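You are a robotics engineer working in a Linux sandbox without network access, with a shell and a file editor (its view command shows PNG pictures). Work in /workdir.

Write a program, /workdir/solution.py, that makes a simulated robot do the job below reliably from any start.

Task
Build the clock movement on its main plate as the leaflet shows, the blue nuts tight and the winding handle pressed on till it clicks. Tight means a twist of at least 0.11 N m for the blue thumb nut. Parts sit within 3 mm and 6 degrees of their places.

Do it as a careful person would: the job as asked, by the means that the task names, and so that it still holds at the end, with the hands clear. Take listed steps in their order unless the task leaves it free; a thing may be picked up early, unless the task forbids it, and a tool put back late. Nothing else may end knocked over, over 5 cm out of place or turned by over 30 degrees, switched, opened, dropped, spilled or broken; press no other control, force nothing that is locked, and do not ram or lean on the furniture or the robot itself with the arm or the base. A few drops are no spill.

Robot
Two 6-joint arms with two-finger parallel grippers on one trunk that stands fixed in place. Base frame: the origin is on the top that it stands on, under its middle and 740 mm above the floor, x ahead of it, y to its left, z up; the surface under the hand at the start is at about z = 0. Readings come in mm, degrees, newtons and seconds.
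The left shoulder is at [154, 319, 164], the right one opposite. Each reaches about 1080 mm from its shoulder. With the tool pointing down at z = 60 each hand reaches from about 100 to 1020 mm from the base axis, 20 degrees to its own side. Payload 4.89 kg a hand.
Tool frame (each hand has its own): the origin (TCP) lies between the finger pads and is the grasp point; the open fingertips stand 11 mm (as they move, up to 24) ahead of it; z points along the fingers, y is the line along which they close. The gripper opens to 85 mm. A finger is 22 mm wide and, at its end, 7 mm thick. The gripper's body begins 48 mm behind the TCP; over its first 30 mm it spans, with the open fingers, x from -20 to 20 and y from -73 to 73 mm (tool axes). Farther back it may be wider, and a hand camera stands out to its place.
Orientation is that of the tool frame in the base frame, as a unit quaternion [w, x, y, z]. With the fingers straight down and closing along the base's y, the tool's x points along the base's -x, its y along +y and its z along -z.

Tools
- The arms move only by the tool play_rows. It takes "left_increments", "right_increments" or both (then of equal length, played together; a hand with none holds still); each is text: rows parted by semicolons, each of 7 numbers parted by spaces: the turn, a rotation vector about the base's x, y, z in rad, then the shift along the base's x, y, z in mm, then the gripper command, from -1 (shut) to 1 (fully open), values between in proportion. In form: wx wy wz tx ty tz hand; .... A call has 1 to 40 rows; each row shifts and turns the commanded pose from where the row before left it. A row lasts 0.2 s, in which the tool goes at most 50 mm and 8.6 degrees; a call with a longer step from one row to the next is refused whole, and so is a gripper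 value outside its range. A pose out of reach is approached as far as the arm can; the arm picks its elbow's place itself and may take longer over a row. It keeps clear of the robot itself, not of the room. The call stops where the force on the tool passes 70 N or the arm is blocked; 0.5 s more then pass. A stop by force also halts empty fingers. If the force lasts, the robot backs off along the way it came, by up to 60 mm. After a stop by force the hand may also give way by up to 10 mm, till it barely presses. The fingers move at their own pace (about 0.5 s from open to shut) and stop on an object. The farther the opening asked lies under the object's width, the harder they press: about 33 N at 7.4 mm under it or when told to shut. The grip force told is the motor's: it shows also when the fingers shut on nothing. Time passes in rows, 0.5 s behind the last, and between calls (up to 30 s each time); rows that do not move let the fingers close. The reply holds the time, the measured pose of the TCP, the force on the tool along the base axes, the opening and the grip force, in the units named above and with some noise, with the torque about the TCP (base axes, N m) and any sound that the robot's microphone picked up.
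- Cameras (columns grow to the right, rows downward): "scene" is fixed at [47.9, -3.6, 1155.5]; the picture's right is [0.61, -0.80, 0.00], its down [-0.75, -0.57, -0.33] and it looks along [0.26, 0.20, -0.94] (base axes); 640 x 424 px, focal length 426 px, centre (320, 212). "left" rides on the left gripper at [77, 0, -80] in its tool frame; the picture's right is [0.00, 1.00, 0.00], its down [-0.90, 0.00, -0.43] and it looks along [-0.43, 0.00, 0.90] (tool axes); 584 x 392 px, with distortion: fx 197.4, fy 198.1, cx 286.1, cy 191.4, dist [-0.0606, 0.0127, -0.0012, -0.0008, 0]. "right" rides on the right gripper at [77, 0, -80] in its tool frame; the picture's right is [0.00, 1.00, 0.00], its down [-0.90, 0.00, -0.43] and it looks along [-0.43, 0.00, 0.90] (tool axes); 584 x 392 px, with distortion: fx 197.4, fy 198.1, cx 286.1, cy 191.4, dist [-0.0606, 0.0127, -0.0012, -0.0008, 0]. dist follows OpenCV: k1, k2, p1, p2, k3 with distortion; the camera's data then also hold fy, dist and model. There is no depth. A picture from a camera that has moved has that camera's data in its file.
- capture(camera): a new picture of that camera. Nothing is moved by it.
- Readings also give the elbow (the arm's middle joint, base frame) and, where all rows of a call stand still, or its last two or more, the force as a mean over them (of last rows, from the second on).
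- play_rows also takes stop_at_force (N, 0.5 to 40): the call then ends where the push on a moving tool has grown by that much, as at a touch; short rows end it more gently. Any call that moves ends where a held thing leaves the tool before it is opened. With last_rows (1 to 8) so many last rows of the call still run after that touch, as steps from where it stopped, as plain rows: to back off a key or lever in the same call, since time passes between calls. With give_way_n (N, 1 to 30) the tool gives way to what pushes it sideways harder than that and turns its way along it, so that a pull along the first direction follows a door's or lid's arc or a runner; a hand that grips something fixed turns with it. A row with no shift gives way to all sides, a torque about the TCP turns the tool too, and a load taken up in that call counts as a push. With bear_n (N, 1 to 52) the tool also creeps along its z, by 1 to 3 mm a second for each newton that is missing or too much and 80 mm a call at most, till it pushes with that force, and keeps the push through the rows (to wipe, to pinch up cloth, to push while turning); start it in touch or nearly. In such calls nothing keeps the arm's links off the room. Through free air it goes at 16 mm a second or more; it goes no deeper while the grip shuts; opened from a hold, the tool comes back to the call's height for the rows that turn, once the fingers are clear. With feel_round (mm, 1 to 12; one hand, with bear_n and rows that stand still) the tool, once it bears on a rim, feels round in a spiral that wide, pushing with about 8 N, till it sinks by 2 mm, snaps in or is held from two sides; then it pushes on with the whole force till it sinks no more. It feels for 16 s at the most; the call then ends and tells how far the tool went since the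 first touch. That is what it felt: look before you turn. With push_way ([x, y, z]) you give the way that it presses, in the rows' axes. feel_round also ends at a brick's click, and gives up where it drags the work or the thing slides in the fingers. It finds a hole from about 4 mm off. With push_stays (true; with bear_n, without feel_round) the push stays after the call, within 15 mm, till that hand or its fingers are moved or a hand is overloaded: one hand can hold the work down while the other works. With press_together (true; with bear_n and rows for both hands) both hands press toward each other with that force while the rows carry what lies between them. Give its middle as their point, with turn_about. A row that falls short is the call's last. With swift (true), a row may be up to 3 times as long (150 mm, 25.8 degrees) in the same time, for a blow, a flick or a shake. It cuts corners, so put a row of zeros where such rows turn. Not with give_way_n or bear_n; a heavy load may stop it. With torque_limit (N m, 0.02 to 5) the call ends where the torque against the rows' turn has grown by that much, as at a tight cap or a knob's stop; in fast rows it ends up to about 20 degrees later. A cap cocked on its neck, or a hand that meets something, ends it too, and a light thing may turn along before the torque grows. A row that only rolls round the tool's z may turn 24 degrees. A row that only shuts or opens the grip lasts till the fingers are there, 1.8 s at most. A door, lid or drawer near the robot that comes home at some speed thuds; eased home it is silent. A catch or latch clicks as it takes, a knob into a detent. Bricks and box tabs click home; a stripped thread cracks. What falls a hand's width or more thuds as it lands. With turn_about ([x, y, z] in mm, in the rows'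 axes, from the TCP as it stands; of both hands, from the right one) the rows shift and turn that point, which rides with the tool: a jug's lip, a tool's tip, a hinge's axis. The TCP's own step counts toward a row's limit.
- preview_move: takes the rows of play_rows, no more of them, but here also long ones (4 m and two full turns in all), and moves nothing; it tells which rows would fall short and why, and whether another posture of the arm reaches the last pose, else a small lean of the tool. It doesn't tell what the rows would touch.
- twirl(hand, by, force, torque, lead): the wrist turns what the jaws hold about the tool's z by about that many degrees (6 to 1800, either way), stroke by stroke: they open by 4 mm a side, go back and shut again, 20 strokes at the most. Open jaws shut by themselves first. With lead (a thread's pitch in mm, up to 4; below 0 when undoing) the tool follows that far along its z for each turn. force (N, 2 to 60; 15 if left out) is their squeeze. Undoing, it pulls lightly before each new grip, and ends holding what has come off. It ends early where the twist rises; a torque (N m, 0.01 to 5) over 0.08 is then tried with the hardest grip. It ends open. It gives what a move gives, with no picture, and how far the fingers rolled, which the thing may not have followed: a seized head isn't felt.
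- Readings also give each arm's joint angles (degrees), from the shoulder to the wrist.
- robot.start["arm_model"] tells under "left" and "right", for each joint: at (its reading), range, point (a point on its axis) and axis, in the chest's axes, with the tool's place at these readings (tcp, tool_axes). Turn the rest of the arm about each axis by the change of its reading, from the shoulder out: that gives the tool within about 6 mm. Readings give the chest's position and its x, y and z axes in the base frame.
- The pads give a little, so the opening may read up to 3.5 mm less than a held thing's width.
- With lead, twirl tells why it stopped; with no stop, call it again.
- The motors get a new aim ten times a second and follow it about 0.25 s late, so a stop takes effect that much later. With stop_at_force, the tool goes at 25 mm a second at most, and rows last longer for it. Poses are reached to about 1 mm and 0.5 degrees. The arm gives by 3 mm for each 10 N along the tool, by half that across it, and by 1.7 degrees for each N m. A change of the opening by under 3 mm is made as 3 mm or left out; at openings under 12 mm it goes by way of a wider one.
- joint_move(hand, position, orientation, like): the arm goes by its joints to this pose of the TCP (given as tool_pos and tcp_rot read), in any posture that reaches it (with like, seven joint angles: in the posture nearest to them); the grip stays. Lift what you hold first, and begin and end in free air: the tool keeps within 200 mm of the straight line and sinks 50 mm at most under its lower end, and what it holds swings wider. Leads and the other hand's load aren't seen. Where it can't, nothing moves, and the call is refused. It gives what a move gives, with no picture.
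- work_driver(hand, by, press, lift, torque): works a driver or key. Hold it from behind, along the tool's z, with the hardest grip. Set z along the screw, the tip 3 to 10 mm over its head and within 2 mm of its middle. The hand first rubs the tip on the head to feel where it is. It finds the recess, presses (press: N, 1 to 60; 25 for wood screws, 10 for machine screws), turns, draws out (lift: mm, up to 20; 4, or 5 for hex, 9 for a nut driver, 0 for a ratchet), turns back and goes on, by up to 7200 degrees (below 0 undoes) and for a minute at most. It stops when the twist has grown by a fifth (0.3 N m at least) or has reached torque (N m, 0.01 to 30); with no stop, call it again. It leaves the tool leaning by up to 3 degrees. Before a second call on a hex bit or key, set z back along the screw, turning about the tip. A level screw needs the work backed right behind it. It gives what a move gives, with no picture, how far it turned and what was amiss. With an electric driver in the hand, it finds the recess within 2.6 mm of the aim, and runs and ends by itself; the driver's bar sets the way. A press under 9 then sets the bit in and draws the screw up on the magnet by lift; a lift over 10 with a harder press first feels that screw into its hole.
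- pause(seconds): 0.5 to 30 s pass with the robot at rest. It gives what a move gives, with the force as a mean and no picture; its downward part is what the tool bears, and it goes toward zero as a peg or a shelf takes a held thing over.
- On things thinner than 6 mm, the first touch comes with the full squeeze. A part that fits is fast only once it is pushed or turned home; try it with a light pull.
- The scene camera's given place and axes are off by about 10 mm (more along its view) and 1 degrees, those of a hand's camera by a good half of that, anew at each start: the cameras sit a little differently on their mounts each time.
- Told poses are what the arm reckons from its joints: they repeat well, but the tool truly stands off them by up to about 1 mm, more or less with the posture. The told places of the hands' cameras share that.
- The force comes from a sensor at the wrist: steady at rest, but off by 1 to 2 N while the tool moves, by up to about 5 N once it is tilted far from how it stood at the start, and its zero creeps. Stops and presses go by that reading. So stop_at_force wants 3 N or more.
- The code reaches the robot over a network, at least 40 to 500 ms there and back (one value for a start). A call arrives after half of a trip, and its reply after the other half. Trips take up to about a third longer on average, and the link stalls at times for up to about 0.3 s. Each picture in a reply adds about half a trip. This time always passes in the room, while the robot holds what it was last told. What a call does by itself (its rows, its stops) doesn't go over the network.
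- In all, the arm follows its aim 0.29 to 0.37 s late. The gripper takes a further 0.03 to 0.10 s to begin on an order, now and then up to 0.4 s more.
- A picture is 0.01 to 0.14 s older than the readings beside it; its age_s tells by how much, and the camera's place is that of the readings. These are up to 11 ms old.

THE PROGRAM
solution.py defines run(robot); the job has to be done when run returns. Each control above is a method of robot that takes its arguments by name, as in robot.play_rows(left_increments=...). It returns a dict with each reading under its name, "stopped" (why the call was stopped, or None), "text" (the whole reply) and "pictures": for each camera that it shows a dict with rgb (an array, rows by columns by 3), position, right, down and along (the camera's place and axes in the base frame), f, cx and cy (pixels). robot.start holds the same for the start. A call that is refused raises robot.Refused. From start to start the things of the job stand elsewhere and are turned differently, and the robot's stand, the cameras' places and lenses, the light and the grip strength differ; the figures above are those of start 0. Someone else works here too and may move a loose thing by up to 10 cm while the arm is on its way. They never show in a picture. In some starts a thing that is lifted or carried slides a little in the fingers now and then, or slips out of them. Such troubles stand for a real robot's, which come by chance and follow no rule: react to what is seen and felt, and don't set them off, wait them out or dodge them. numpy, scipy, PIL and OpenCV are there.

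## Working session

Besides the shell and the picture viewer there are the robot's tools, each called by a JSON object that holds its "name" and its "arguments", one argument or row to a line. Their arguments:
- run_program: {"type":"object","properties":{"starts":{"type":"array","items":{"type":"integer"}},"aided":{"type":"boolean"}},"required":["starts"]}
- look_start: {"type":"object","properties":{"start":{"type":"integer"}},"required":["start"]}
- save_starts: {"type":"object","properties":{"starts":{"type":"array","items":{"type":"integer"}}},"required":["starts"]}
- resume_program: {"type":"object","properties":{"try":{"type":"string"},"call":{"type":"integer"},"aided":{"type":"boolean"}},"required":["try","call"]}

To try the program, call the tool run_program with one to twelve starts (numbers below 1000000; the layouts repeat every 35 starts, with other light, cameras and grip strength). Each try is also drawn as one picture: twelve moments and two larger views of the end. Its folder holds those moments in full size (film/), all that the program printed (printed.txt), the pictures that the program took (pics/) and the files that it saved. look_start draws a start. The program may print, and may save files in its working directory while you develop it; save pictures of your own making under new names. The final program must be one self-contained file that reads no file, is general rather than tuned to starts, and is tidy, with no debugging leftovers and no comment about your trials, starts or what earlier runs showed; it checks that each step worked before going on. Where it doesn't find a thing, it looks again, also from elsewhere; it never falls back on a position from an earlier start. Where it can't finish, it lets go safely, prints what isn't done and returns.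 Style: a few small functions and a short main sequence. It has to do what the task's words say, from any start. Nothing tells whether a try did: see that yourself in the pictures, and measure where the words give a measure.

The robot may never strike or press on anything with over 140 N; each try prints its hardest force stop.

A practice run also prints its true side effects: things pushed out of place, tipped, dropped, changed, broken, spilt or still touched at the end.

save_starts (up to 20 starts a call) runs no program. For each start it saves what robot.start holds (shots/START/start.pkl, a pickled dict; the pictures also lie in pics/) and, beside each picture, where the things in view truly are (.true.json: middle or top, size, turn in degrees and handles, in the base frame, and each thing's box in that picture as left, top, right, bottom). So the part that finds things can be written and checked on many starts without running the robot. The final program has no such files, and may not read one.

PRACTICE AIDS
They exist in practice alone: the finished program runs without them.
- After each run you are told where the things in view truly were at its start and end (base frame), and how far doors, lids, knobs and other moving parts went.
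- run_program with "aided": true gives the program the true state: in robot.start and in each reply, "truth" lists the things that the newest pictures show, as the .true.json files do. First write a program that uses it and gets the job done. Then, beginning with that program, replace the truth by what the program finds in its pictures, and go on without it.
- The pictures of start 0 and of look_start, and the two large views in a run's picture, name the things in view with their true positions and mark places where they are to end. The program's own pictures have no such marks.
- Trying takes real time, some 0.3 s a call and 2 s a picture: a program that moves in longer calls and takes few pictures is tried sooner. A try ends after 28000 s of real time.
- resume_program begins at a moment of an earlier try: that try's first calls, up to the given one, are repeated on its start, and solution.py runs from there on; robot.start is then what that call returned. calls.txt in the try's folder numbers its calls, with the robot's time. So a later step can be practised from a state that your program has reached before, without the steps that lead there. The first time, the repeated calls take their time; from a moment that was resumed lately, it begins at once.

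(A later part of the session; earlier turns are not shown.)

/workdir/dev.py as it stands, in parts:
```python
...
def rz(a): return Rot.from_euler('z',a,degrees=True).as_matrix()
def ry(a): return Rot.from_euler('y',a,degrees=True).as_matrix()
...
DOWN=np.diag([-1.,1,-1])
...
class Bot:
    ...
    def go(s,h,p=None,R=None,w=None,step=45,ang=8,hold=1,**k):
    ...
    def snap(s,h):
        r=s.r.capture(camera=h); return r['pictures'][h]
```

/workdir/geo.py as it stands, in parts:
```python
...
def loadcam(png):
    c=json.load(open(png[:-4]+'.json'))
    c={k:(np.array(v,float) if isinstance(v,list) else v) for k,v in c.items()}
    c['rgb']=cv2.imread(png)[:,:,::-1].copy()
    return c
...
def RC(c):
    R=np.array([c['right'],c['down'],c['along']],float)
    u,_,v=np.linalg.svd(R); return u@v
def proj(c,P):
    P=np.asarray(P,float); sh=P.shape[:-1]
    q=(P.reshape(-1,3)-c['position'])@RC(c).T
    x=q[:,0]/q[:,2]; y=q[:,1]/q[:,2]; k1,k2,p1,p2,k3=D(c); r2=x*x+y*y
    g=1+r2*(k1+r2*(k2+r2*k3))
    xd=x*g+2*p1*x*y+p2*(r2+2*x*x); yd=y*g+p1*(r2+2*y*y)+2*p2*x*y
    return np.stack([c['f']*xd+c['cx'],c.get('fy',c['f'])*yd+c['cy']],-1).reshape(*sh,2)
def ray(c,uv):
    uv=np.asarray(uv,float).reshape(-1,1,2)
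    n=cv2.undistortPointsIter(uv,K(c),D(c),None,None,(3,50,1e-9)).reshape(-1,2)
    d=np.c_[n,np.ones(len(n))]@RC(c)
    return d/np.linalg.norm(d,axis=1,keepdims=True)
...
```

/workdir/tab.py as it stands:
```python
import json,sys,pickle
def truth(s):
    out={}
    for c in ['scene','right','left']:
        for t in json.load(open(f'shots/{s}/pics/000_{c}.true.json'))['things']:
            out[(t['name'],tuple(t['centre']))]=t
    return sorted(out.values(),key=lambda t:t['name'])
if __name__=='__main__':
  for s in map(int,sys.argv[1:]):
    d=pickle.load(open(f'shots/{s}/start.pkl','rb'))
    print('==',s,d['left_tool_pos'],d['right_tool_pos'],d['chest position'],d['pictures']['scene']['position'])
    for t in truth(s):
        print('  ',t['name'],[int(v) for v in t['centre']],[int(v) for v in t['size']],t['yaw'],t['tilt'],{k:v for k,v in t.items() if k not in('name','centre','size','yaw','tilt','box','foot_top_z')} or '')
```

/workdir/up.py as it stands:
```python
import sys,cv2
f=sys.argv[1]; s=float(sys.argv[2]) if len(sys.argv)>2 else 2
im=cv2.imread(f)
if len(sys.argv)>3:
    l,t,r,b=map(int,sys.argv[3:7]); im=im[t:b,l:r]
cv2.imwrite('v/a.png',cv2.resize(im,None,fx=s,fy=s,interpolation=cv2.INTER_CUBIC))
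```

{"name": "run_program", "arguments": {
  "starts": [0],
  "aided": true
}}

```text
start 0: the program ran to its end; ended at 10 s after 5 calls; force stops 0; side effects: none; picture: runs/004_start0/film.png
truly, at the start (base frame, mm): mainspring barrel middle [126.0, 311.0, 21.0], turned -10.0 degrees; centre wheel middle [308.0, 314.0, 29.0], turned -37.0 degrees; third wheel middle [201.0, -23.0, 16.0], turned 137.0 degrees; escape wheel middle [341.0, 412.0, 21.0], turned 172.0 degrees; pallet fork middle [479.0, 290.0, 29.0], turned -92.0 degrees; balance wheel middle [402.0, 258.0, 29.0], turned -90.0 degrees; ratchet wheel middle [501.0, 347.0, 11.0], turned -103.0 degrees; barrel bridge middle [389.0, -183.0, 20.0], turned -82.0 degrees; train bridge middle [228.0, -228.0, 20.0], turned -82.0 degrees; brass pillar middle [310.0, -74.0, 22.0], turned 165.0 degrees; brass pillar middle [521.0, -36.0, 15.0], turned -40.0 degrees; brass pillar middle [372.0, 183.0, 22.0], turned 127.0 degrees; brass pillar middle [374.0, 107.0, 10.0], turned 65.0 degrees; blue thumb nut middle [386.0, 60.0, 7.0], turned 46.0 degrees; blue thumb nut middle [461.0, 27.0, 15.0], turned -76.0 degrees; blue thumb nut middle [156.0, 162.0, 7.0], turned 178.0 degrees
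truly, at the end (base frame, mm): mainspring barrel middle [126.0, 311.0, 21.0], turned -10.0 degrees; centre wheel middle [308.0, 314.0, 29.0], turned -37.0 degrees; third wheel middle [201.0, -23.0, 16.0], turned 137.0 degrees; fourth wheel middle [226.0, 394.0, 29.0], turned 165.0 degrees; escape wheel middle [341.0, 412.0, 21.0], turned 172.0 degrees; pallet fork middle [479.0, 290.0, 29.0], turned -92.0 degrees; balance wheel middle [402.0, 258.0, 29.0], turned -90.0 degrees; ratchet wheel middle [501.0, 347.0, 11.0], turned -103.0 degrees; barrel bridge middle [389.0, -183.0, 20.0], turned -82.0 degrees; train bridge middle [228.0, -228.0, 20.0], turned -82.0 degrees; brass pillar middle [310.0, -74.0, 22.0], turned 165.0 degrees; brass pillar middle [521.0, -36.0, 15.0], turned -40.0 degrees; brass pillar middle [372.0, 183.0, 22.0], turned 127.0 degrees; brass pillar middle [374.0, 107.0, 10.0], turned 65.0 degrees; blue thumb nut middle [386.0, 60.0, 7.0], turned 46.0 degrees; blue thumb nut middle [461.0, 27.0, 15.0], turned -76.0 degrees
right_torque: [-0.1, 0.06, 0.0]
right_grip_width: 85.1
right_gripper_force: 0.1
right_joint angles: [40.7, 10.1, 0.0, 87.3, 97.5, 90.0, 40.7]
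right_elbow: [112.1, -366.1, 582.0]
right joints allow a turn about the tool's z of: [130.0, -210.0]
chest position: [0.1, 0.1, 164.1]
chest axes: [[1.0, 0.0, 0.0], [0.0, 1.0, 0.0], [0.0, 0.0, 1.0]]
dict_keys(['stopped', 'text', 'time', 'left_tool_pos', 'left_tcp_rot', 'left_ft_force', 'left_torque', 'left_grip_width', 'left_gripper_force', 'left_joint angles', 'left_elbow', 'right_tool_pos', 'right_tcp_rot', 'right_ft_force', 'right_torque', 'right_grip_width', 'right_gripper_force', 'right_joint angles', 'right_elbow', "right joints allow a turn about the tool's z of", 'chest position', 'chest axes', 'truth', 'pictures']) dict_keys([])
taken
dict_keys(['stopped', 'text', 'taken', 'truth', 'pictures'])
time: 5.8
left_tool_pos: [478.7, 627.1, 333.0]
left_tcp_rot: [0.0, 0.0, 1.0, 0.0]
left_ft_force: [-0.1, 0.1, 0.2]
left_torque: [-0.02, -0.02, 0.0]
left_grip_width: 85.1
left_gripper_force: 0.1
left_joint angles: [-43.0, -6.0, 0.0, 97.7, 91.7, 90.0, -43.0]
left_elbow: [31.9, 385.1, 586.9]
right_tool_pos: [399.6, 51.1, 289.9]
right_tcp_rot: [0.0, -0.707, 0.707, 0.001]
right_ft_force: [0.0, -0.1, 0.3]
right_torque: [0.02, 0.0, 0.01]
right_grip_width: 85.1
right_gripper_force: 0.1
right_joint angles: [40.8, 10.3, 0.0, 87.0, 97.3, 89.9, -49.2]
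right_elbow: [113.1, -365.3, 582.0]
right joints allow a turn about the tool's z of: [220.0, -120.0]
chest position: [0.1, 0.1, 164.1]
chest axes: [[1.0, 0.0, 0.0], [0.0, 1.0, 0.0], [0.0, 0.0, 1.0]]
time: 9.5
left_tool_pos: [478.7, 627.1, 333.0]
left_tcp_rot: [0.0, 0.0, 1.0, 0.0]
left_ft_force: [-0.1, 0.0, -0.2]
left_torque: [-0.01, -0.01, 0.0]
left_grip_width: 85.1
left_gripper_force: 0.1
left_joint angles: [-43.0, -6.0, 0.0, 97.7, 91.7, 90.0, -43.0]
left_elbow: [31.9, 385.1, 586.9]
right_tool_pos: [400.1, 50.0, 289.8]
right_tcp_rot: [-0.002, 0.0, 1.0, 0.0]
right_ft_force: [0.4, 0.2, 0.8]
right_torque: [-0.03, 0.05, 0.0]
right_grip_width: 85.1
right_gripper_force: 0.1
right_joint angles: [40.7, 10.3, 0.0, 87.0, 97.2, 89.8, 40.7]
right_elbow: [113.1, -365.3, 582.0]
right joints allow a turn about the tool's z of: [130.0, -210.0]
chest position: [0.1, 0.1, 164.1]
chest axes: [[1.0, 0.0, 0.0], [0.0, 1.0, 0.0], [0.0, 0.0, 1.0]]
right hand would fall short: row 2 (row 2: the arm would meet the other arm; short by 75.0 mm and 0.0 degrees; no clear posture reaches the last pose from here)
```

```bash
cd /workdir; ls runs/004_start0 runs/004_start0/*/; cat runs/004_start0/calls.txt; python3 - <<'E'
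from geo import *
c=loadcam('shots/0/pics/000_left.png');c2=loadcam('shots/0/pics/000_right.png')
# sheet slope from the side edges of the sheet, y=const
for uv in [(170,245),(453,310),(430,240)]:
    d=ray(c2,uv)[0]; y=-134 if uv[0]<286 else 287
    print(c2['position']+d*(y-c2['position'][1])/d[1])
E
cat > solution.py <<'E'
import sys; sys.path.insert(0,'/workdir')
from dev import *
def run(robot):
    b=Bot(robot)
    a=np.radians(63); up=np.array([np.cos(a),0,np.sin(a)]); n=np.array([-np.sin(a),0,np.cos(a)])
    b.go('right',[400,50,290])
    b.go('right',[400,50,290],rz(179)@DOWN)
    R=ry(-55)@rz(180)@DOWN
    print(R)
    b.go('right',[450,50,250],R)
    for s in (170,100,40):
        for y in (-90,-10,70,150,230)[::(1 if s!=100 else -1)]:
            p=np.array([539,y,0])+up*s+n*48
            r=b.go('right',p,R,hold=2)
            print(r['right_tool_pos'],r['right_ft_force'])
            b.snap('right')
E
```

```text
runs/004_start0:
calls.txt
film
film.png
pics
printed.txt
solution.py

runs/004_start0/film/:
00_0s.png
01_0s.png
02_0s.png
03_6s.png
04_6s.png
05_6s.png
06_6s.png
07_6s.png
08_6s.png
09_10s.png
10_10s.png
11_10s.png

runs/004_start0/pics/:
000_left.json
000_left.png
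000_right.json
000_right.png
000_scene.json
000_scene.png
002_right.json
002_right.png
1 1.5 s play_rows
2 1.9 s capture
3 5.8 s play_rows
4 9.5 s play_rows
5 9.9 s preview_move
[ 601.46668645 -134.          131.15824095]
[660.88978656 287.         203.44691965]
[602.4325649  287.         120.55276624]
```

{"name": "run_program", "arguments": {
  "starts": [0]
}}

```text
start 0: the program ran to its end; ended at 48 s after 33 calls; force stops 1, the hardest at 70 N; side effects: none; picture: runs/005_start0/film.png
truly, at the start (base frame, mm): mainspring barrel middle [126.0, 311.0, 21.0], turned -10.0 degrees; centre wheel middle [308.0, 314.0, 29.0], turned -37.0 degrees; third wheel middle [201.0, -23.0, 16.0], turned 137.0 degrees; escape wheel middle [341.0, 412.0, 21.0], turned 172.0 degrees; pallet fork middle [479.0, 290.0, 29.0], turned -92.0 degrees; balance wheel middle [402.0, 258.0, 29.0], turned -90.0 degrees; ratchet wheel middle [501.0, 347.0, 11.0], turned -103.0 degrees; barrel bridge middle [389.0, -183.0, 20.0], turned -82.0 degrees; train bridge middle [228.0, -228.0, 20.0], turned -82.0 degrees; brass pillar middle [310.0, -74.0, 22.0], turned 165.0 degrees; brass pillar middle [521.0, -36.0, 15.0], turned -40.0 degrees; brass pillar middle [372.0, 183.0, 22.0], turned 127.0 degrees; brass pillar middle [374.0, 107.0, 10.0], turned 65.0 degrees; blue thumb nut middle [386.0, 60.0, 7.0], turned 46.0 degrees; blue thumb nut middle [461.0, 27.0, 15.0], turned -76.0 degrees; blue thumb nut middle [156.0, 162.0, 7.0], turned 178.0 degrees
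truly, at the end (base frame, mm): mainspring barrel middle [126.0, 311.0, 21.0], turned -10.0 degrees; centre wheel middle [308.0, 314.0, 29.0], turned -37.0 degrees; third wheel middle [201.0, -23.0, 16.0], turned 137.0 degrees; escape wheel middle [341.0, 412.0, 21.0], turned 172.0 degrees; pallet fork middle [479.0, 290.0, 29.0], turned -92.0 degrees; balance wheel middle [402.0, 258.0, 29.0], turned -90.0 degrees; ratchet wheel middle [501.0, 347.0, 11.0], turned -103.0 degrees; brass pillar middle [310.0, -74.0, 22.0], turned 165.0 degrees; brass pillar middle [521.0, -36.0, 15.0], turned -40.0 degrees; brass pillar middle [372.0, 183.0, 22.0], turned 127.0 degrees; brass pillar middle [374.0, 107.0, 10.0], turned 65.0 degrees; blue thumb nut middle [386.0, 60.0, 7.0], turned 46.0 degrees; blue thumb nut middle [461.0, 27.0, 15.0], turned -76.0 degrees; blue thumb nut middle [156.0, 162.0, 7.0], turned 178.0 degrees; blue thumb nut middle [323.0, 197.0, 9.0], turned 4.0 degrees; pillar board middle [448.0, 70.0, 11.0], turned -90.0 degrees
[[ 5.73576436e-01 -7.02428547e-17  8.19152044e-01]
 [-1.22464680e-16 -1.00000000e+00  0.00000000e+00]
 [ 8.19152044e-01 -1.00317193e-16 -5.73576436e-01]]
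[574.1, -89.6, 172.9] [1.9, 2.5, 3.5]
[573.7, -10.0, 173.2] [1.3, 2.1, 3.6]
[573.0, 70.0, 173.0] [1.6, 2.7, 3.6]
[573.5, 150.4, 173.4] [1.7, 2.2, 3.6]
[573.3, 229.8, 173.1] [1.5, 2.5, 3.6]
[542.2, 229.7, 111.2] [1.3, 2.3, 4.3]
[541.6, 150.3, 110.5] [1.6, 3.1, 3.2]
[541.5, 69.7, 111.2] [1.1, 2.4, 3.7]
[541.8, -9.7, 111.1] [1.0, 2.7, 4.0]
[541.4, -89.6, 110.4] [1.9, 3.2, 3.6]
[514.7, -90.5, 57.6] [1.6, 2.7, 3.8]
[514.0, -9.9, 57.7] [1.5, 1.6, 3.8]
[514.1, 70.5, 58.3] [1.4, 2.6, 3.8]
STOP stopped in row 2 (right hand): the arm was blocked (forearm on something outside); the commanded pose is now the measured one
[508.3, 69.9, 68.2] [1.1, 2.7, 3.7]
STOP stopped in row 4 (right hand): the force on the tool passed its limit at 70 N (the readings are from after the stop); the commanded pose is now the measured one
[511.9, 143.0, 61.8] [2.1, 2.2, 3.9]
```

```bash
cd /workdir; ls runs/005_start0/pics | grep png | tr '\n' ' '; cat > mosaic.py <<'E'
from geo import *
import glob
from scipy.optimize import minimize
cs=[loadcam(f) for f in sorted(glob.glob('runs/005_start0/pics/*_right.png'))[1:]]
def warp(c,par,sc):
    x0,a,k=par
    a=np.radians(a); up=np.array([np.cos(a),0,np.sin(a)])
    S,Y=np.meshgrid(np.arange(300,-5,-1/sc),np.arange(295,-145,-1/sc),indexing='ij')
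    P=np.array([x0,0,0])+S[...,None]*up+Y[...,None]*np.array([k,1,0])
    uv=proj(c,P).astype(np.float32)
    q=(P-c['position'])@RC(c).T
    im=cv2.remap(c['rgb'],uv[...,0],uv[...,1],cv2.INTER_CUBIC)
    w=(uv[...,0]>3)&(uv[...,0]<580)&(uv[...,1]>3)&(uv[...,1]<215)&(q[...,2]>0)&(np.hypot(q[...,0],q[...,1])/q[...,2]<1.5)
    return im.astype(np.float32),w,q[...,2]
def cost(par):
    ws=[warp(c,par,.7) for c in cs]
    g=np.array([cv2.GaussianBlur(w[0].mean(2),(0,0),.8)-cv2.GaussianBlur(w[0].mean(2),(0,0),5) for w in ws]);m=np.array([w[1] for w in ws])
    mu=(g*m).sum(0)/np.maximum(m.sum(0),1)
    return (((g-mu)**2)*m).sum()/((g**2)*m).sum()
r=minimize(cost,[539,63,0],method='Nelder-Mead',options=dict(initial_simplex=[[539,63,0],[543,63,0],[539,65,0],[539,63,.01]],maxfev=70));print(r.x,r.fun)
sc=5
acc=0;W=0
for c in cs:
    im,w,z=warp(c,r.x,sc); w=w*(100/np.maximum(z,10))**14
    acc=acc+im*w[...,None].astype(np.float32);W=W+w.astype(np.float32)
M=np.clip(acc/np.maximum(W,1e-12)[...,None],0,255).astype(np.uint8)
cv2.imwrite('v/leaflet.png',M[:,:,::-1])
E
python3 mosaic.py
```

```text
000_left.png 000_right.png 000_scene.png 007_right.png 009_right.png 011_right.png 014_right.png 016_right.png 019_right.png 021_right.png 023_right.png 026_right.png 028_right.png 031_right.png 033_right.png 035_right.png 038_right.png 040_right.png [5.30015729e+02 6.01197566e+01 1.36730078e-04] 0.17153424029968758
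```

View /workdir/v/leaflet.png

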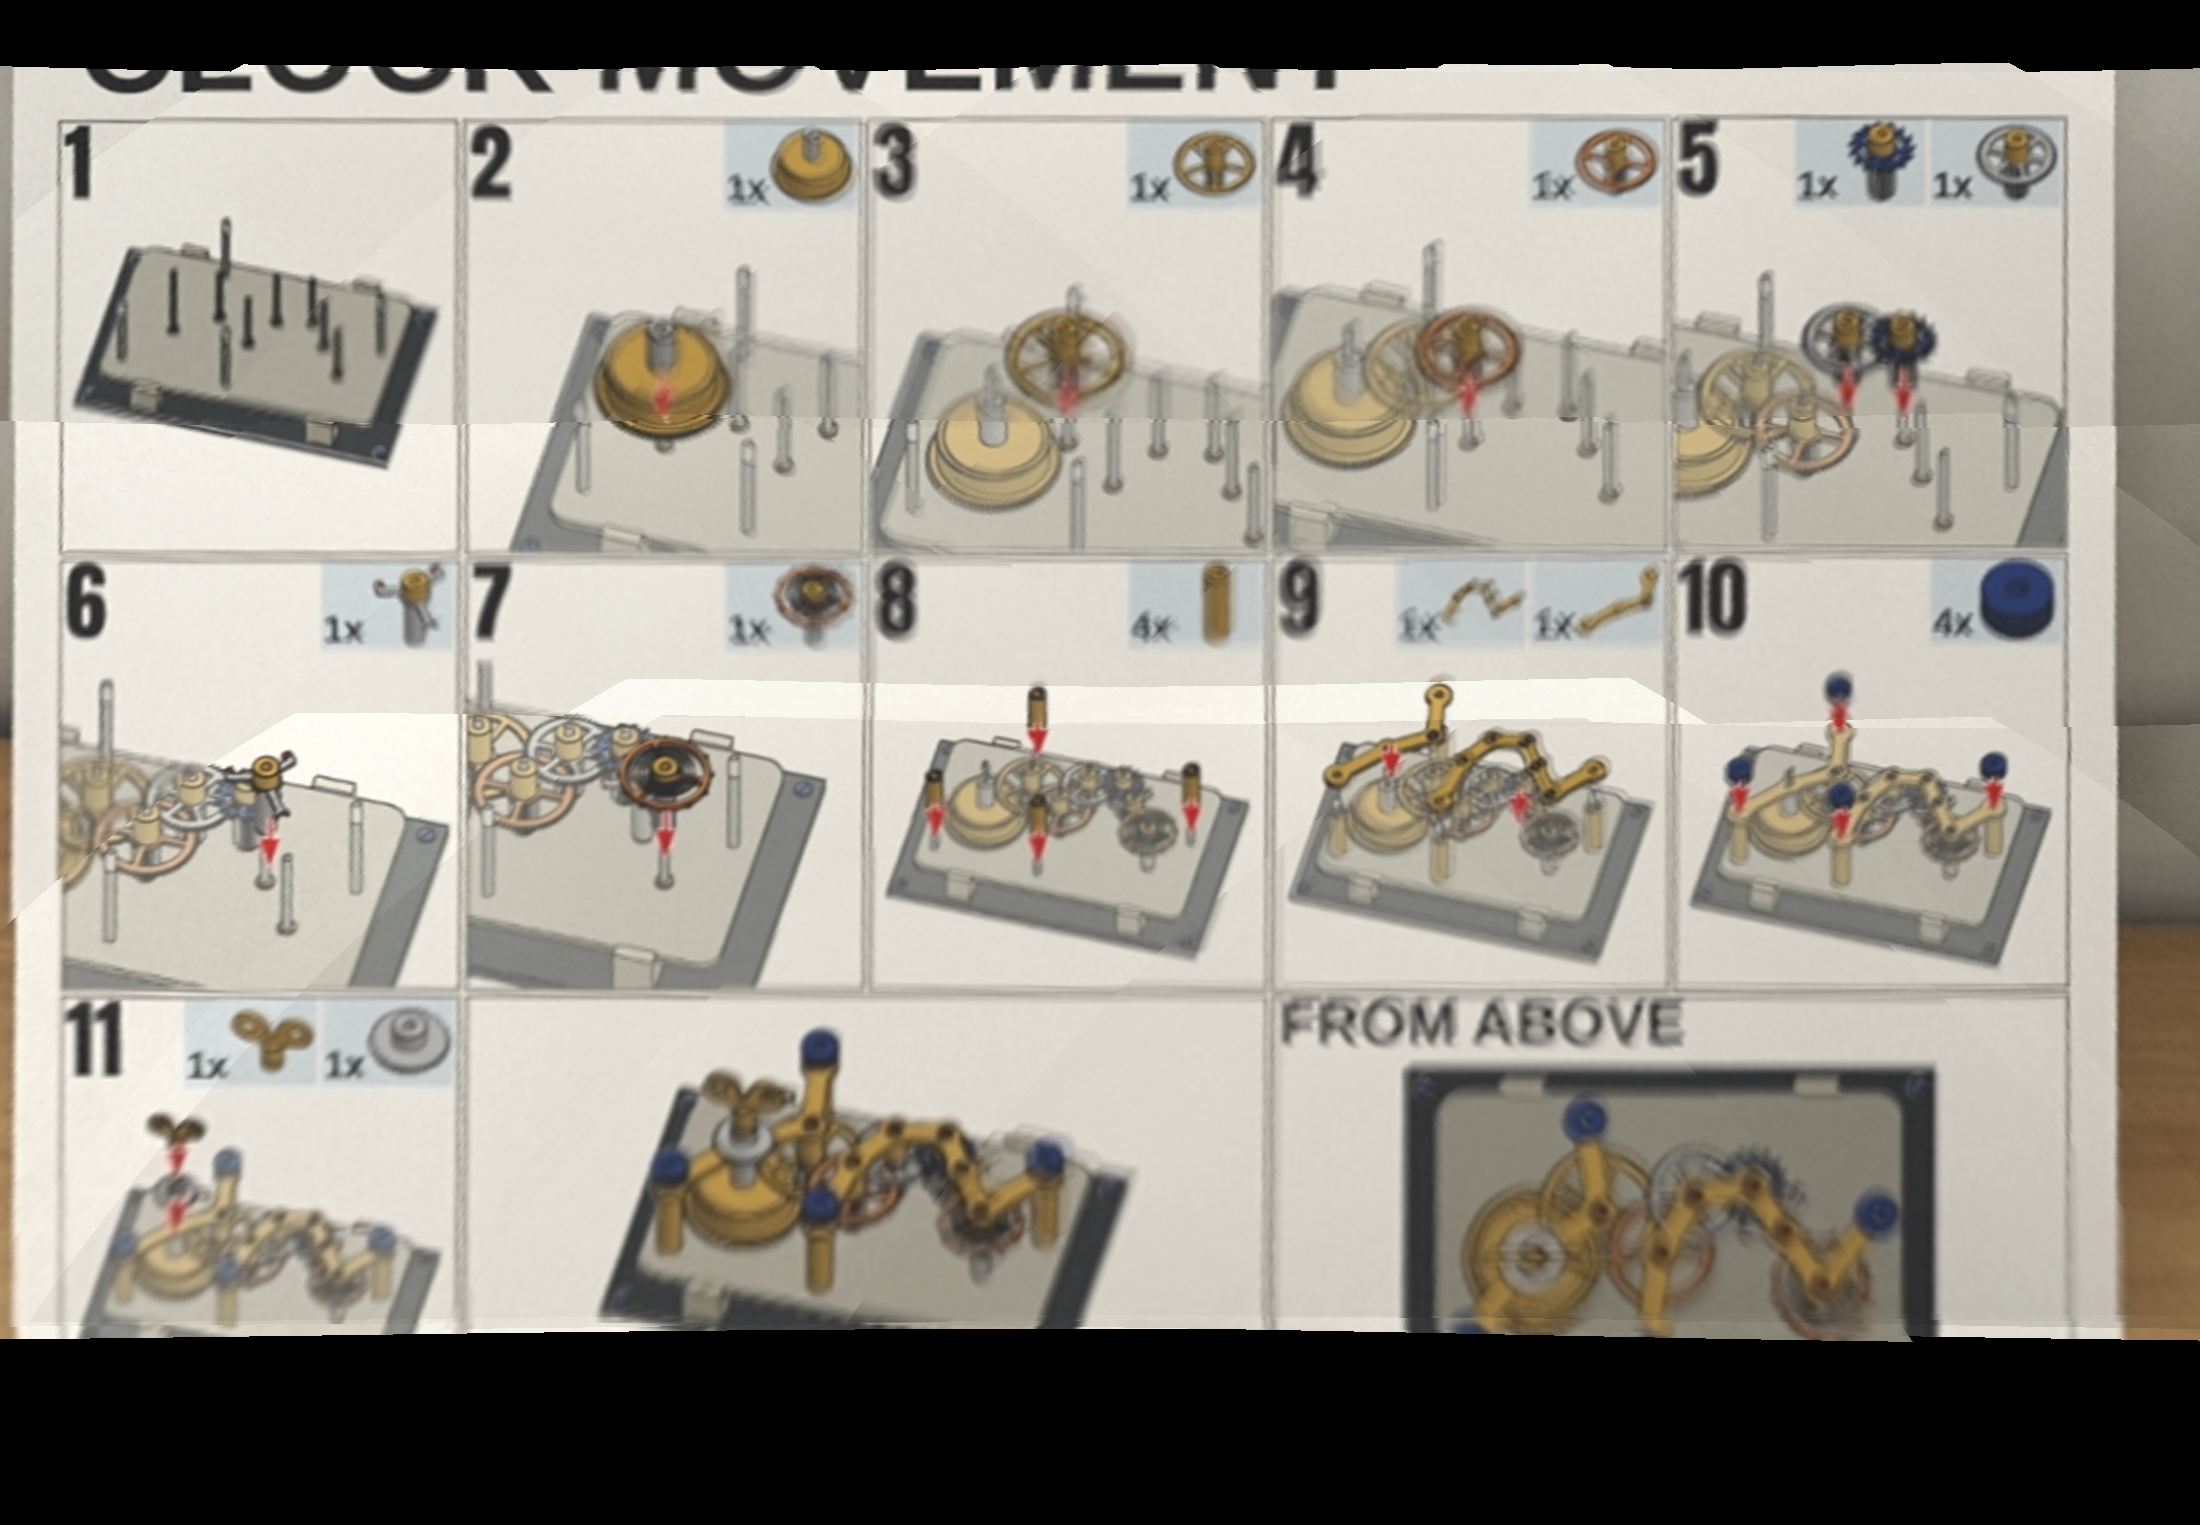

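View /workdir/runs/005_start0/film.png

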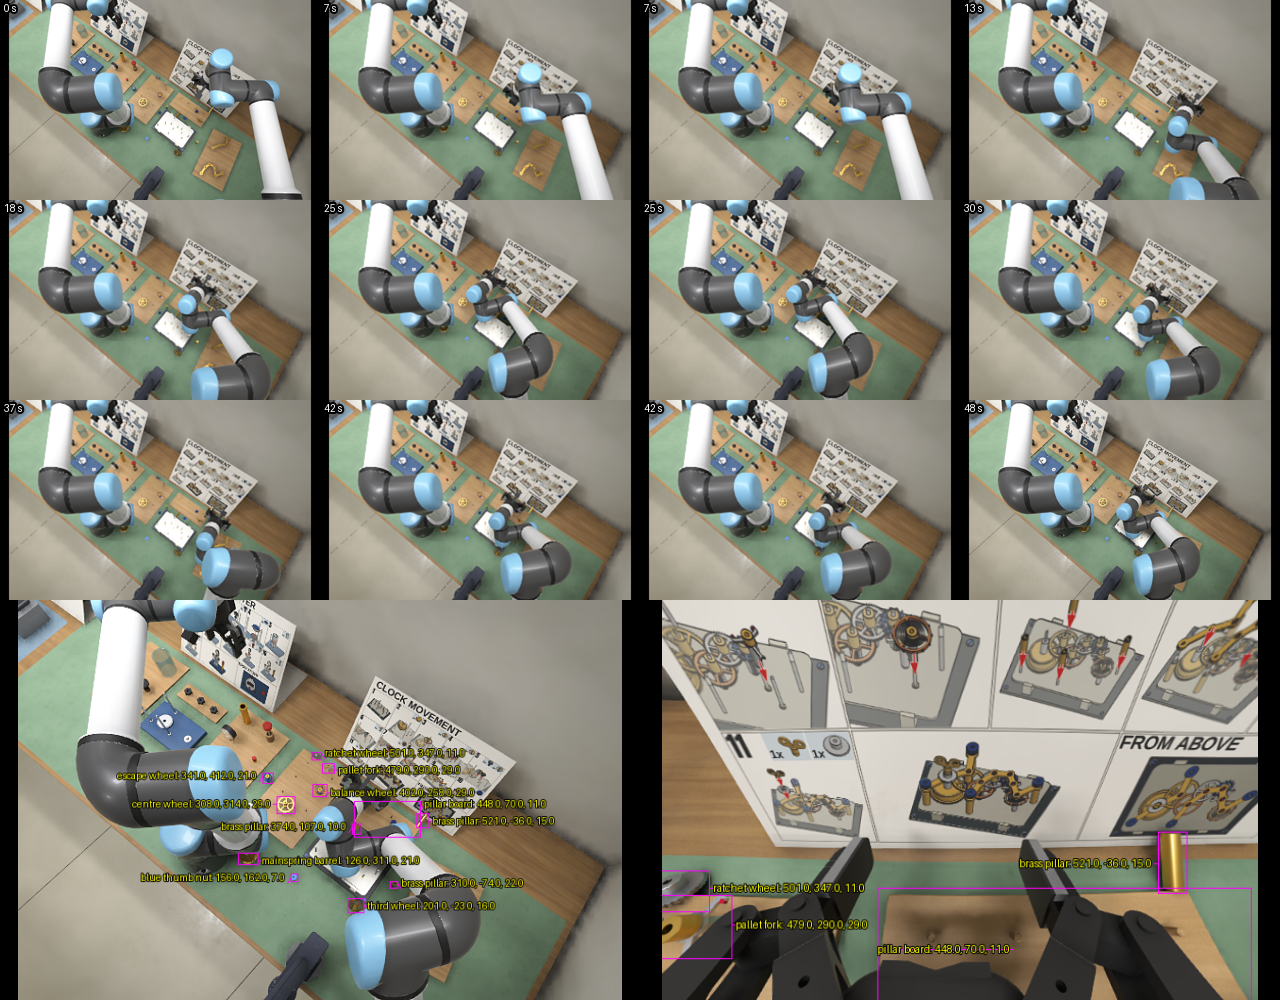

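```bash
cd /workdir; python3 - <<'E'
from tab import truth
import collections,numpy as np
d=collections.defaultdict(list)
for s in range(35):
    for t in truth(s): d[t['name']].append((s,t))
for n,l in d.items():
    c=np.array([t['centre'] for s,t in l])
    print(n,len(l),l[0][1]['size'],'x',c[:,0].min(),c[:,0].max(),'y',c[:,1].min(),c[:,1].max())
    print('   upright z',dict(collections.Counter(int(t['centre'][2]) for s,t in l if t['tilt']==0)))
    print('   tilted',' '.join(f"{s}:{t['tilt']}/z{int(t['centre'][2])}" for s,t in l if t['tilt']))
print([(t['name'],t['centre']) for t in truth(35)][:5]); print([(t['name'],t['centre']) for t in truth(0)][:5])
E
```

```text
balance wheel 34 [40.0, 39.0, 42.0] x 82.0 529.0 y -194.0 375.0
   upright z {29: 16, 21: 11, 27: 3}
   tilted 9:54/z16 11:67/z13 21:66/z12 25:55/z16
barrel bridge 35 [73.0, 110.0, 4.0] x 306.0 454.0 y -577.0 -148.0
   upright z {20: 35}
   tilted 
blue thumb nut 76 [18.0, 17.0, 13.0] x 24.0 534.0 y -488.0 446.0
   upright z {7: 34, 15: 25, 13: 2}
   tilted 1:10/z7 2:90/z9 7:90/z9 8:19/z8 8:90/z9 9:90/z9 13:59/z9 17:90/z9 19:90/z9 21:90/z9 24:37/z9 27:27/z9 30:90/z9 32:90/z9 32:90/z9
brass pillar 138 [12.0, 12.0, 44.0] x 105.0 535.0 y -440.0 376.0
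   upright z {22: 60, 30: 42, 28: 15}
   tilted 0:66/z15 0:79/z10 1:87/z13 5:90/z6 6:70/z13 9:90/z6 9:47/z20 10:74/z12 11:90/z6 13:90/z6 15:87/z13 16:90/z6 17:78/z10 20:90/z6 20:79/z10 25:63/z16 27:76/z11 30:78/z10 32:90/z6 33:75/z11 33:48/z20
centre wheel 33 [51.0, 49.0, 42.0] x 13.0 494.0 y -116.0 394.0
   upright z {29: 10, 21: 16, 27: 1}
   tilted 3:46/z18 5:46/z18 8:46/z19 16:38/z22 23:29/z21 28:58/z21
escape wheel 35 [28.0, 28.0, 42.0] x 85.0 529.0 y -179.0 433.0
   upright z {21: 15, 29: 17, 27: 1}
   tilted 8:75/z11 10:59/z15
mainspring barrel 35 [57.0, 56.0, 42.0] x 38.0 502.0 y -172.0 404.0
   upright z {21: 18, 29: 12}
   tilted 2:14/z27 7:10/z26 18:15/z28 29:9/z25 31:16/z28
pallet fork 34 [32.0, 32.0, 42.0] x 107.0 533.0 y 14.0 410.0
   upright z {29: 16, 21: 15, 27: 1}
   tilted 13:69/z19 29:63/z12
ratchet wheel 34 [30.0, 28.0, 11.0] x 170.0 534.0 y -6.0 408.0
   upright z {14: 18, 6: 13}
   tilted 0:25/z11 7:18/z10 26:27/z11
third wheel 34 [44.0, 43.0, 42.0] x 27.0 526.0 y -209.0 407.0
   upright z {21: 14, 29: 10, 27: 1}
   tilted 0:55/z16 6:55/z16 10:55/z16 12:39/z19 16:54/z16 22:67/z19 24:55/z16 26:55/z16 29:66/z19
train bridge 33 [116.0, 85.0, 4.0] x 166.0 289.0 y -621.0 -175.0
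   upright z {20: 33}
   tilted 
fourth wheel 34 [38.0, 37.0, 42.0] x -5.0 523.0 y -245.0 408.0
   upright z {21: 15, 29: 16, 27: 1}
   tilted 4:64/z14 21:64/z14
clock movement leaflet 2 [420.0, 193.0, 265.0] x 633.0 639.0 y -352.0 -14.0
   upright z {133: 2}
   tilted 
winding handle 1 [38.0, 11.0, 35.0] x 386.0 386.0 y -421.0 -421.0
   upright z {}
   tilted 4:101/z11
bridge board 1 [178.0, 285.0, 18.0] x 366.0 366.0 y -290.0 -290.0
   upright z {9: 1}
   tilted 
pump plunger 1 [28.0, 28.0, 90.0] x 455.0 455.0 y 400.0 400.0
   upright z {53: 1}
   tilted 
[('balance wheel', [402.0, 258.0, 29.0]), ('barrel bridge', [389.0, -183.0, 20.0]), ('blue thumb nut', [386.0, 60.0, 7.0]), ('blue thumb nut', [461.0, 27.0, 15.0]), ('brass pillar', [310.0, -74.0, 22.0])]
[('balance wheel', [402.0, 258.0, 29.0]), ('barrel bridge', [389.0, -183.0, 20.0]), ('blue thumb nut', [386.0, 60.0, 7.0]), ('blue thumb nut', [461.0, 27.0, 15.0]), ('blue thumb nut', [156.0, 162.0, 7.0])]
```

```bash
cd /workdir
cat > solution.py <<'E'
import sys; sys.path.insert(0,'/workdir')
from dev import *
def run(robot):
    b=Bot(robot)
    h='right'
    C=np.array([285,69,0.])
    b.go(h,[350,50,200])
    for yaw in (0,-45,-90,-135,-180,-90,0,45,90):
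        R=rz(yaw)@DOWN
        for z,off in ((170,30),(95,10)):
            p=C+[0,0,z]-R[:,0]*off
            r=b.go(h,p,R,hold=2); b.snap(h)
    b.go(h,[300,69,120],DOWN)
    for y in (0,40,80,120):
        b.go(h,[290,y,90],DOWN,hold=2); b.snap(h)
    b.go(h,[300,69,160],DOWN)
    for yaw in (0,-90):
        R=rz(yaw)@ry(-30)@DOWN
        b.go(h,C+[0,0,160],R); b.go(h,C+[0,0,95],R,hold=2); b.snap(h)
        b.go(h,C+[0,0,160],R)
    b.go(h,[300,69,160],DOWN)
    for p in ([389,-183,80],[440,-183,60],[228,-228,80],[290,-228,60],[260,-228,160],[200,0,200],[150,0,200]):
        b.go(h,p,DOWN,hold=2); b.snap(h)
    b.snap('scene')
E
```

```text
(no output)
```

{"name": "run_program", "arguments": {
  "starts": [0]
}}

```text
start 0: the program ran to its end; ended at 103 s after 71 calls; force stops 0; side effects: none; picture: runs/006_start0/film.png
truly, at the start (base frame, mm): mainspring barrel middle [126.0, 311.0, 21.0], turned -10.0 degrees; centre wheel middle [308.0, 314.0, 29.0], turned -37.0 degrees; third wheel middle [201.0, -23.0, 16.0], turned 137.0 degrees; escape wheel middle [341.0, 412.0, 21.0], turned 172.0 degrees; pallet fork middle [479.0, 290.0, 29.0], turned -92.0 degrees; balance wheel middle [402.0, 258.0, 29.0], turned -90.0 degrees; ratchet wheel middle [501.0, 347.0, 11.0], turned -103.0 degrees; barrel bridge middle [389.0, -183.0, 20.0], turned -82.0 degrees; train bridge middle [228.0, -228.0, 20.0], turned -82.0 degrees; brass pillar middle [310.0, -74.0, 22.0], turned 165.0 degrees; brass pillar middle [521.0, -36.0, 15.0], turned -40.0 degrees; brass pillar middle [372.0, 183.0, 22.0], turned 127.0 degrees; brass pillar middle [374.0, 107.0, 10.0], turned 65.0 degrees; blue thumb nut middle [386.0, 60.0, 7.0], turned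 46.0 degrees; blue thumb nut middle [461.0, 27.0, 15.0], turned -76.0 degrees; blue thumb nut middle [156.0, 162.0, 7.0], turned 178.0 degrees
truly, at the end (base frame, mm): mainspring barrel middle [126.0, 311.0, 21.0], turned -10.0 degrees; centre wheel middle [308.0, 314.0, 29.0], turned -37.0 degrees; third wheel middle [201.0, -23.0, 16.0], turned 137.0 degrees; escape wheel middle [341.0, 412.0, 21.0], turned 172.0 degrees; pallet fork middle [479.0, 290.0, 29.0], turned -92.0 degrees; balance wheel middle [402.0, 258.0, 29.0], turned -90.0 degrees; ratchet wheel middle [501.0, 347.0, 11.0], turned -103.0 degrees; barrel bridge middle [389.0, -183.0, 20.0], turned -82.0 degrees; train bridge middle [228.0, -228.0, 20.0], turned -82.0 degrees; brass pillar middle [310.0, -74.0, 22.0], turned 165.0 degrees; brass pillar middle [521.0, -36.0, 15.0], turned -40.0 degrees; brass pillar middle [372.0, 183.0, 22.0], turned 127.0 degrees; brass pillar middle [374.0, 107.0, 10.0], turned 65.0 degrees; blue thumb nut middle [386.0, 60.0, 7.0], turned 46.0 degrees; blue thumb nut middle [461.0, 27.0, 15.0], turned -76.0 degrees; blue thumb nut middle [156.0, 162.0, 7.0], turned 178.0 degrees
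STOP stopped in row 4 (right hand): the arm was blocked; the commanded pose is now the measured one
STOP stopped in row 2 (right hand): the arm was blocked (forearm on something outside); the commanded pose is now the measured one
```

```bash
cd /workdir; cat > mont.py <<'E'
import sys,cv2,glob,numpy as np,os
def mont(ims,cols,out,labels=None):
    h=max(i.shape[0] for i in ims);w=max(i.shape[1] for i in ims)
    rows=(len(ims)+cols-1)//cols;M=np.zeros((rows*h,cols*w,3),np.uint8)
    for k,i in enumerate(ims):
        i=np.ascontiguousarray(i if i.ndim==3 else np.dstack([i]*3)).astype(np.uint8)
        if labels is not None: cv2.putText(i,str(labels[k]),(3,14),0,.5,(0,0,255),1)
        M[k//cols*h:k//cols*h+i.shape[0],k%cols*w:k%cols*w+i.shape[1]]=i
    cv2.imwrite(out,M)
if __name__=='__main__':
    fs=sys.argv[3:]; s=float(sys.argv[2])
    mont([cv2.resize(cv2.imread(f),None,fx=s,fy=s,interpolation=cv2.INTER_CUBIC if s>1 else cv2.INTER_AREA) for f in fs],int(sys.argv[1]),'v/m.png',[os.path.basename(f)[:-4] for f in fs])
E
python3 mont.py 6 0.55 runs/006_start0/pics/*_right.png; cat runs/006_start0/calls.txt | tail -32 | tr '\n' ';'
```

```text
40 56.8 s capture;41 58.7 s play_rows;42 59.1 s capture;43 61.1 s play_rows;44 61.5 s capture;45 63.4 s play_rows;46 63.8 s capture;47 65.8 s play_rows;48 67.9 s play_rows;49 69.8 s play_rows;50 70.2 s capture;51 72.1 s play_rows;52 75.9 s play_rows;53 77.8 s play_rows;54 78.2 s capture;55 80.1 s play_rows;56 83.7 s play_rows;57 86.6 s play_rows;58 87.1 s capture;59 89.1 s play_rows;60 89.5 s capture;61 92.2 s play_rows;62 92.6 s capture;63 94.7 s play_rows;64 95.2 s capture;65 97.5 s play_rows;66 97.9 s capture;67 99.8 s play_rows;68 100.2 s capture;69 101.7 s play_rows;70 102.1 s capture;71 102.8 s capture;
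```

View /workdir/v/m.png

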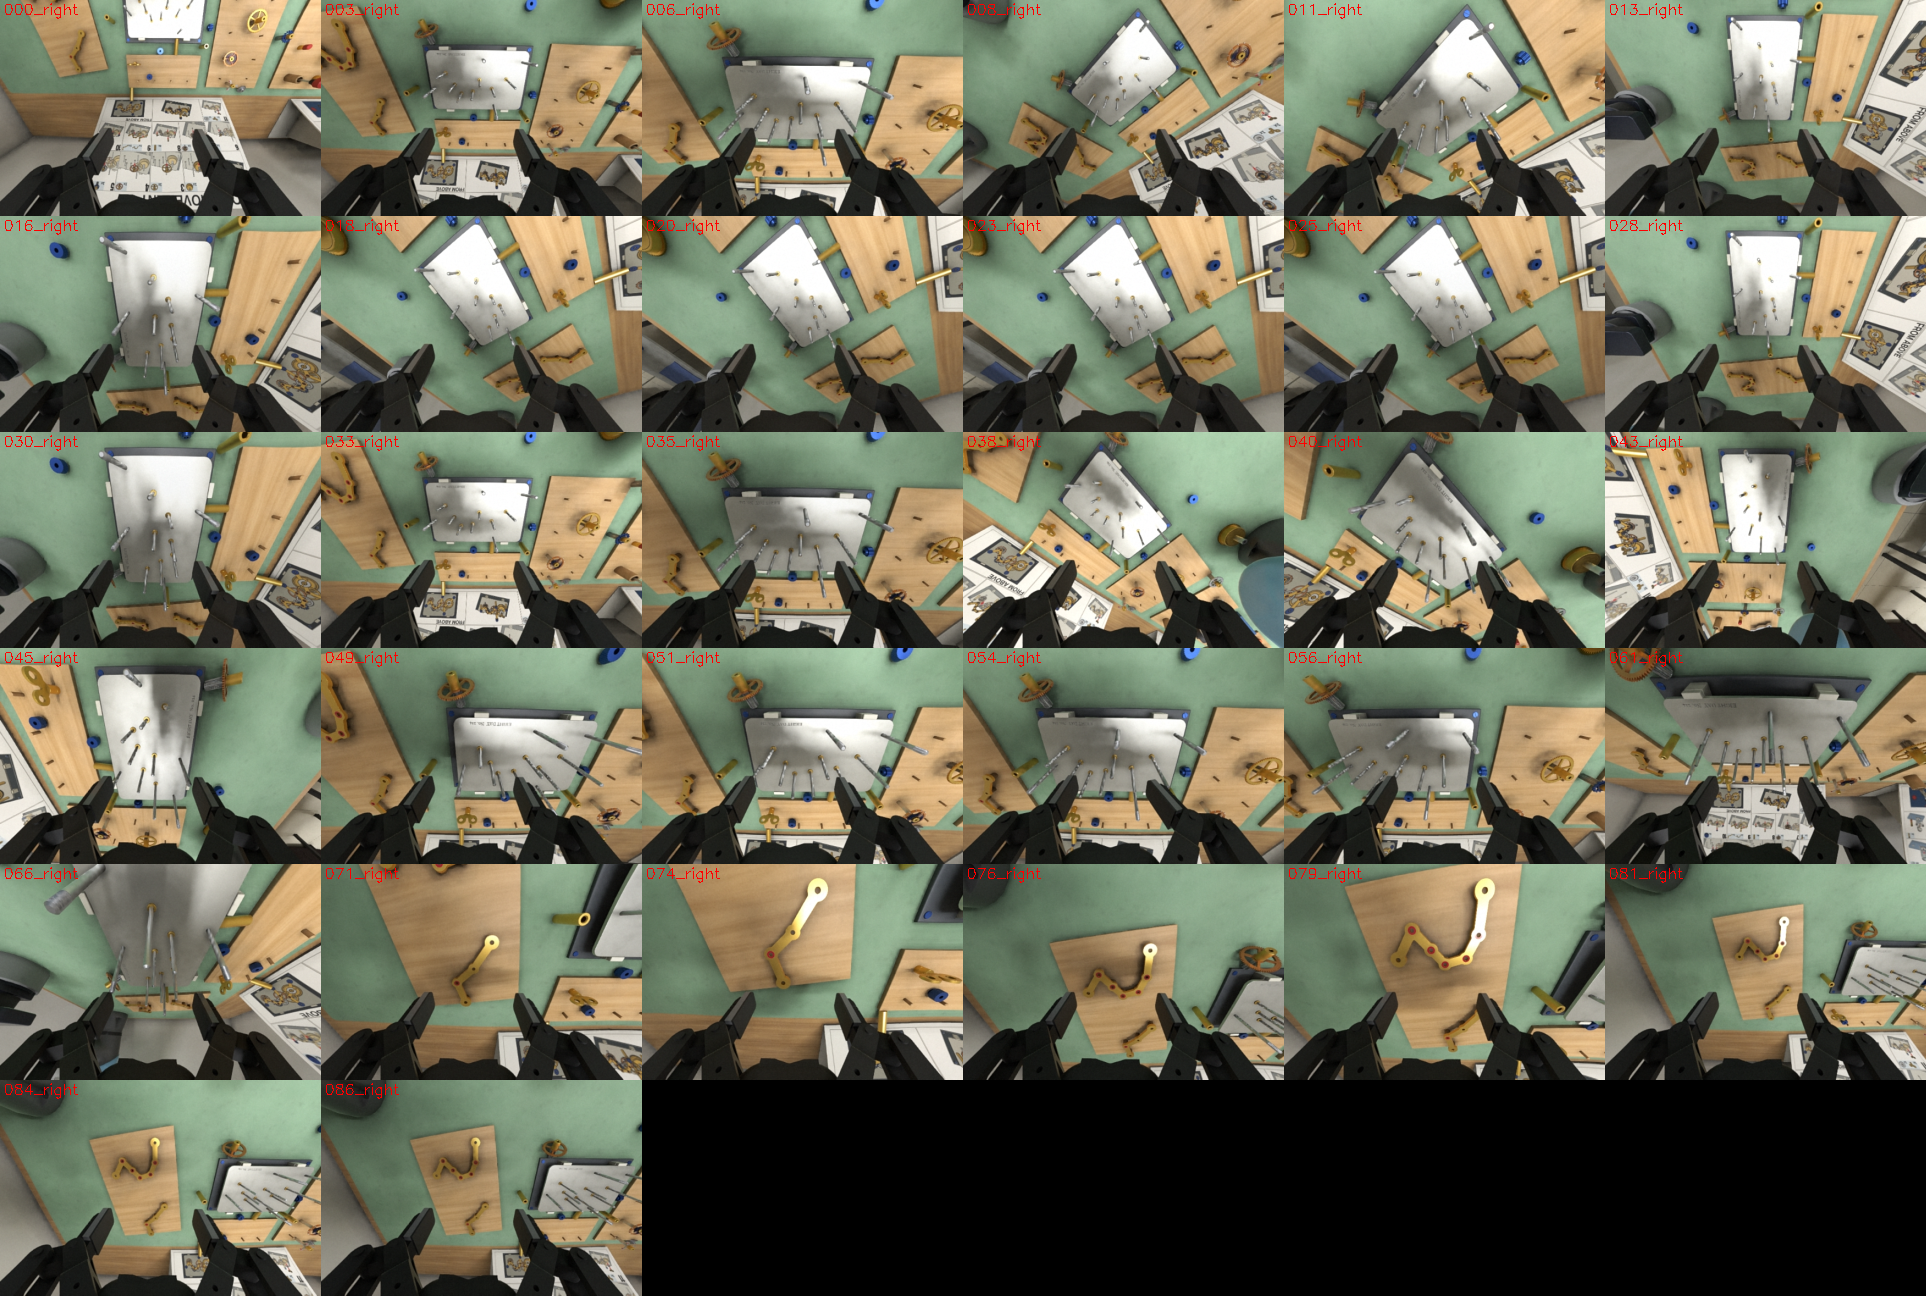

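```bash
cd /workdir; P=runs/006_start0/pics; python3 mont.py 2 1.65 $P/063_right.png $P/066_right.png $P/013_right.png $P/045_right.png; cp v/m.png v/m1.png;  python3 mont.py 2 1.5 $P/087_scene.png shots/8/pics/000_scene.png shots/9/pics/000_scene.png shots/6/pics/000_scene.png; ls $P/*scene.png
```

```text
runs/006_start0/pics/000_scene.png
runs/006_start0/pics/087_scene.png[ WARN:0@0.008] global loadsave.cpp:275 findDecoder imread_('runs/006_start0/pics/063_right.png'): can't open/read file: check file path/integrity
Traceback (most recent call last):
  File "/workdir/mont.py", line 12, in <module>
    mont([cv2.resize(cv2.imread(f),None,fx=s,fy=s,interpolation=cv2.INTER_CUBIC if s>1 else cv2.INTER_AREA) for f in fs],int(sys.argv[1]),'v/m.png',[os.path.basename(f)[:-4] for f in fs])
          ~~~~~~~~~~^^^^^^^^^^^^^^^^^^^^^^^^^^^^^^^^^^^^^^^^^^^^^^^^^^^^^^^^^^^^^^^^^^^^^^^^^^^^^^^^^^^^^^^
cv2.error: OpenCV(4.12.0) /io/opencv/modules/imgproc/src/resize.cpp:4208: error: (-215:Assertion failed) !ssize.empty() in function 'resize'
```

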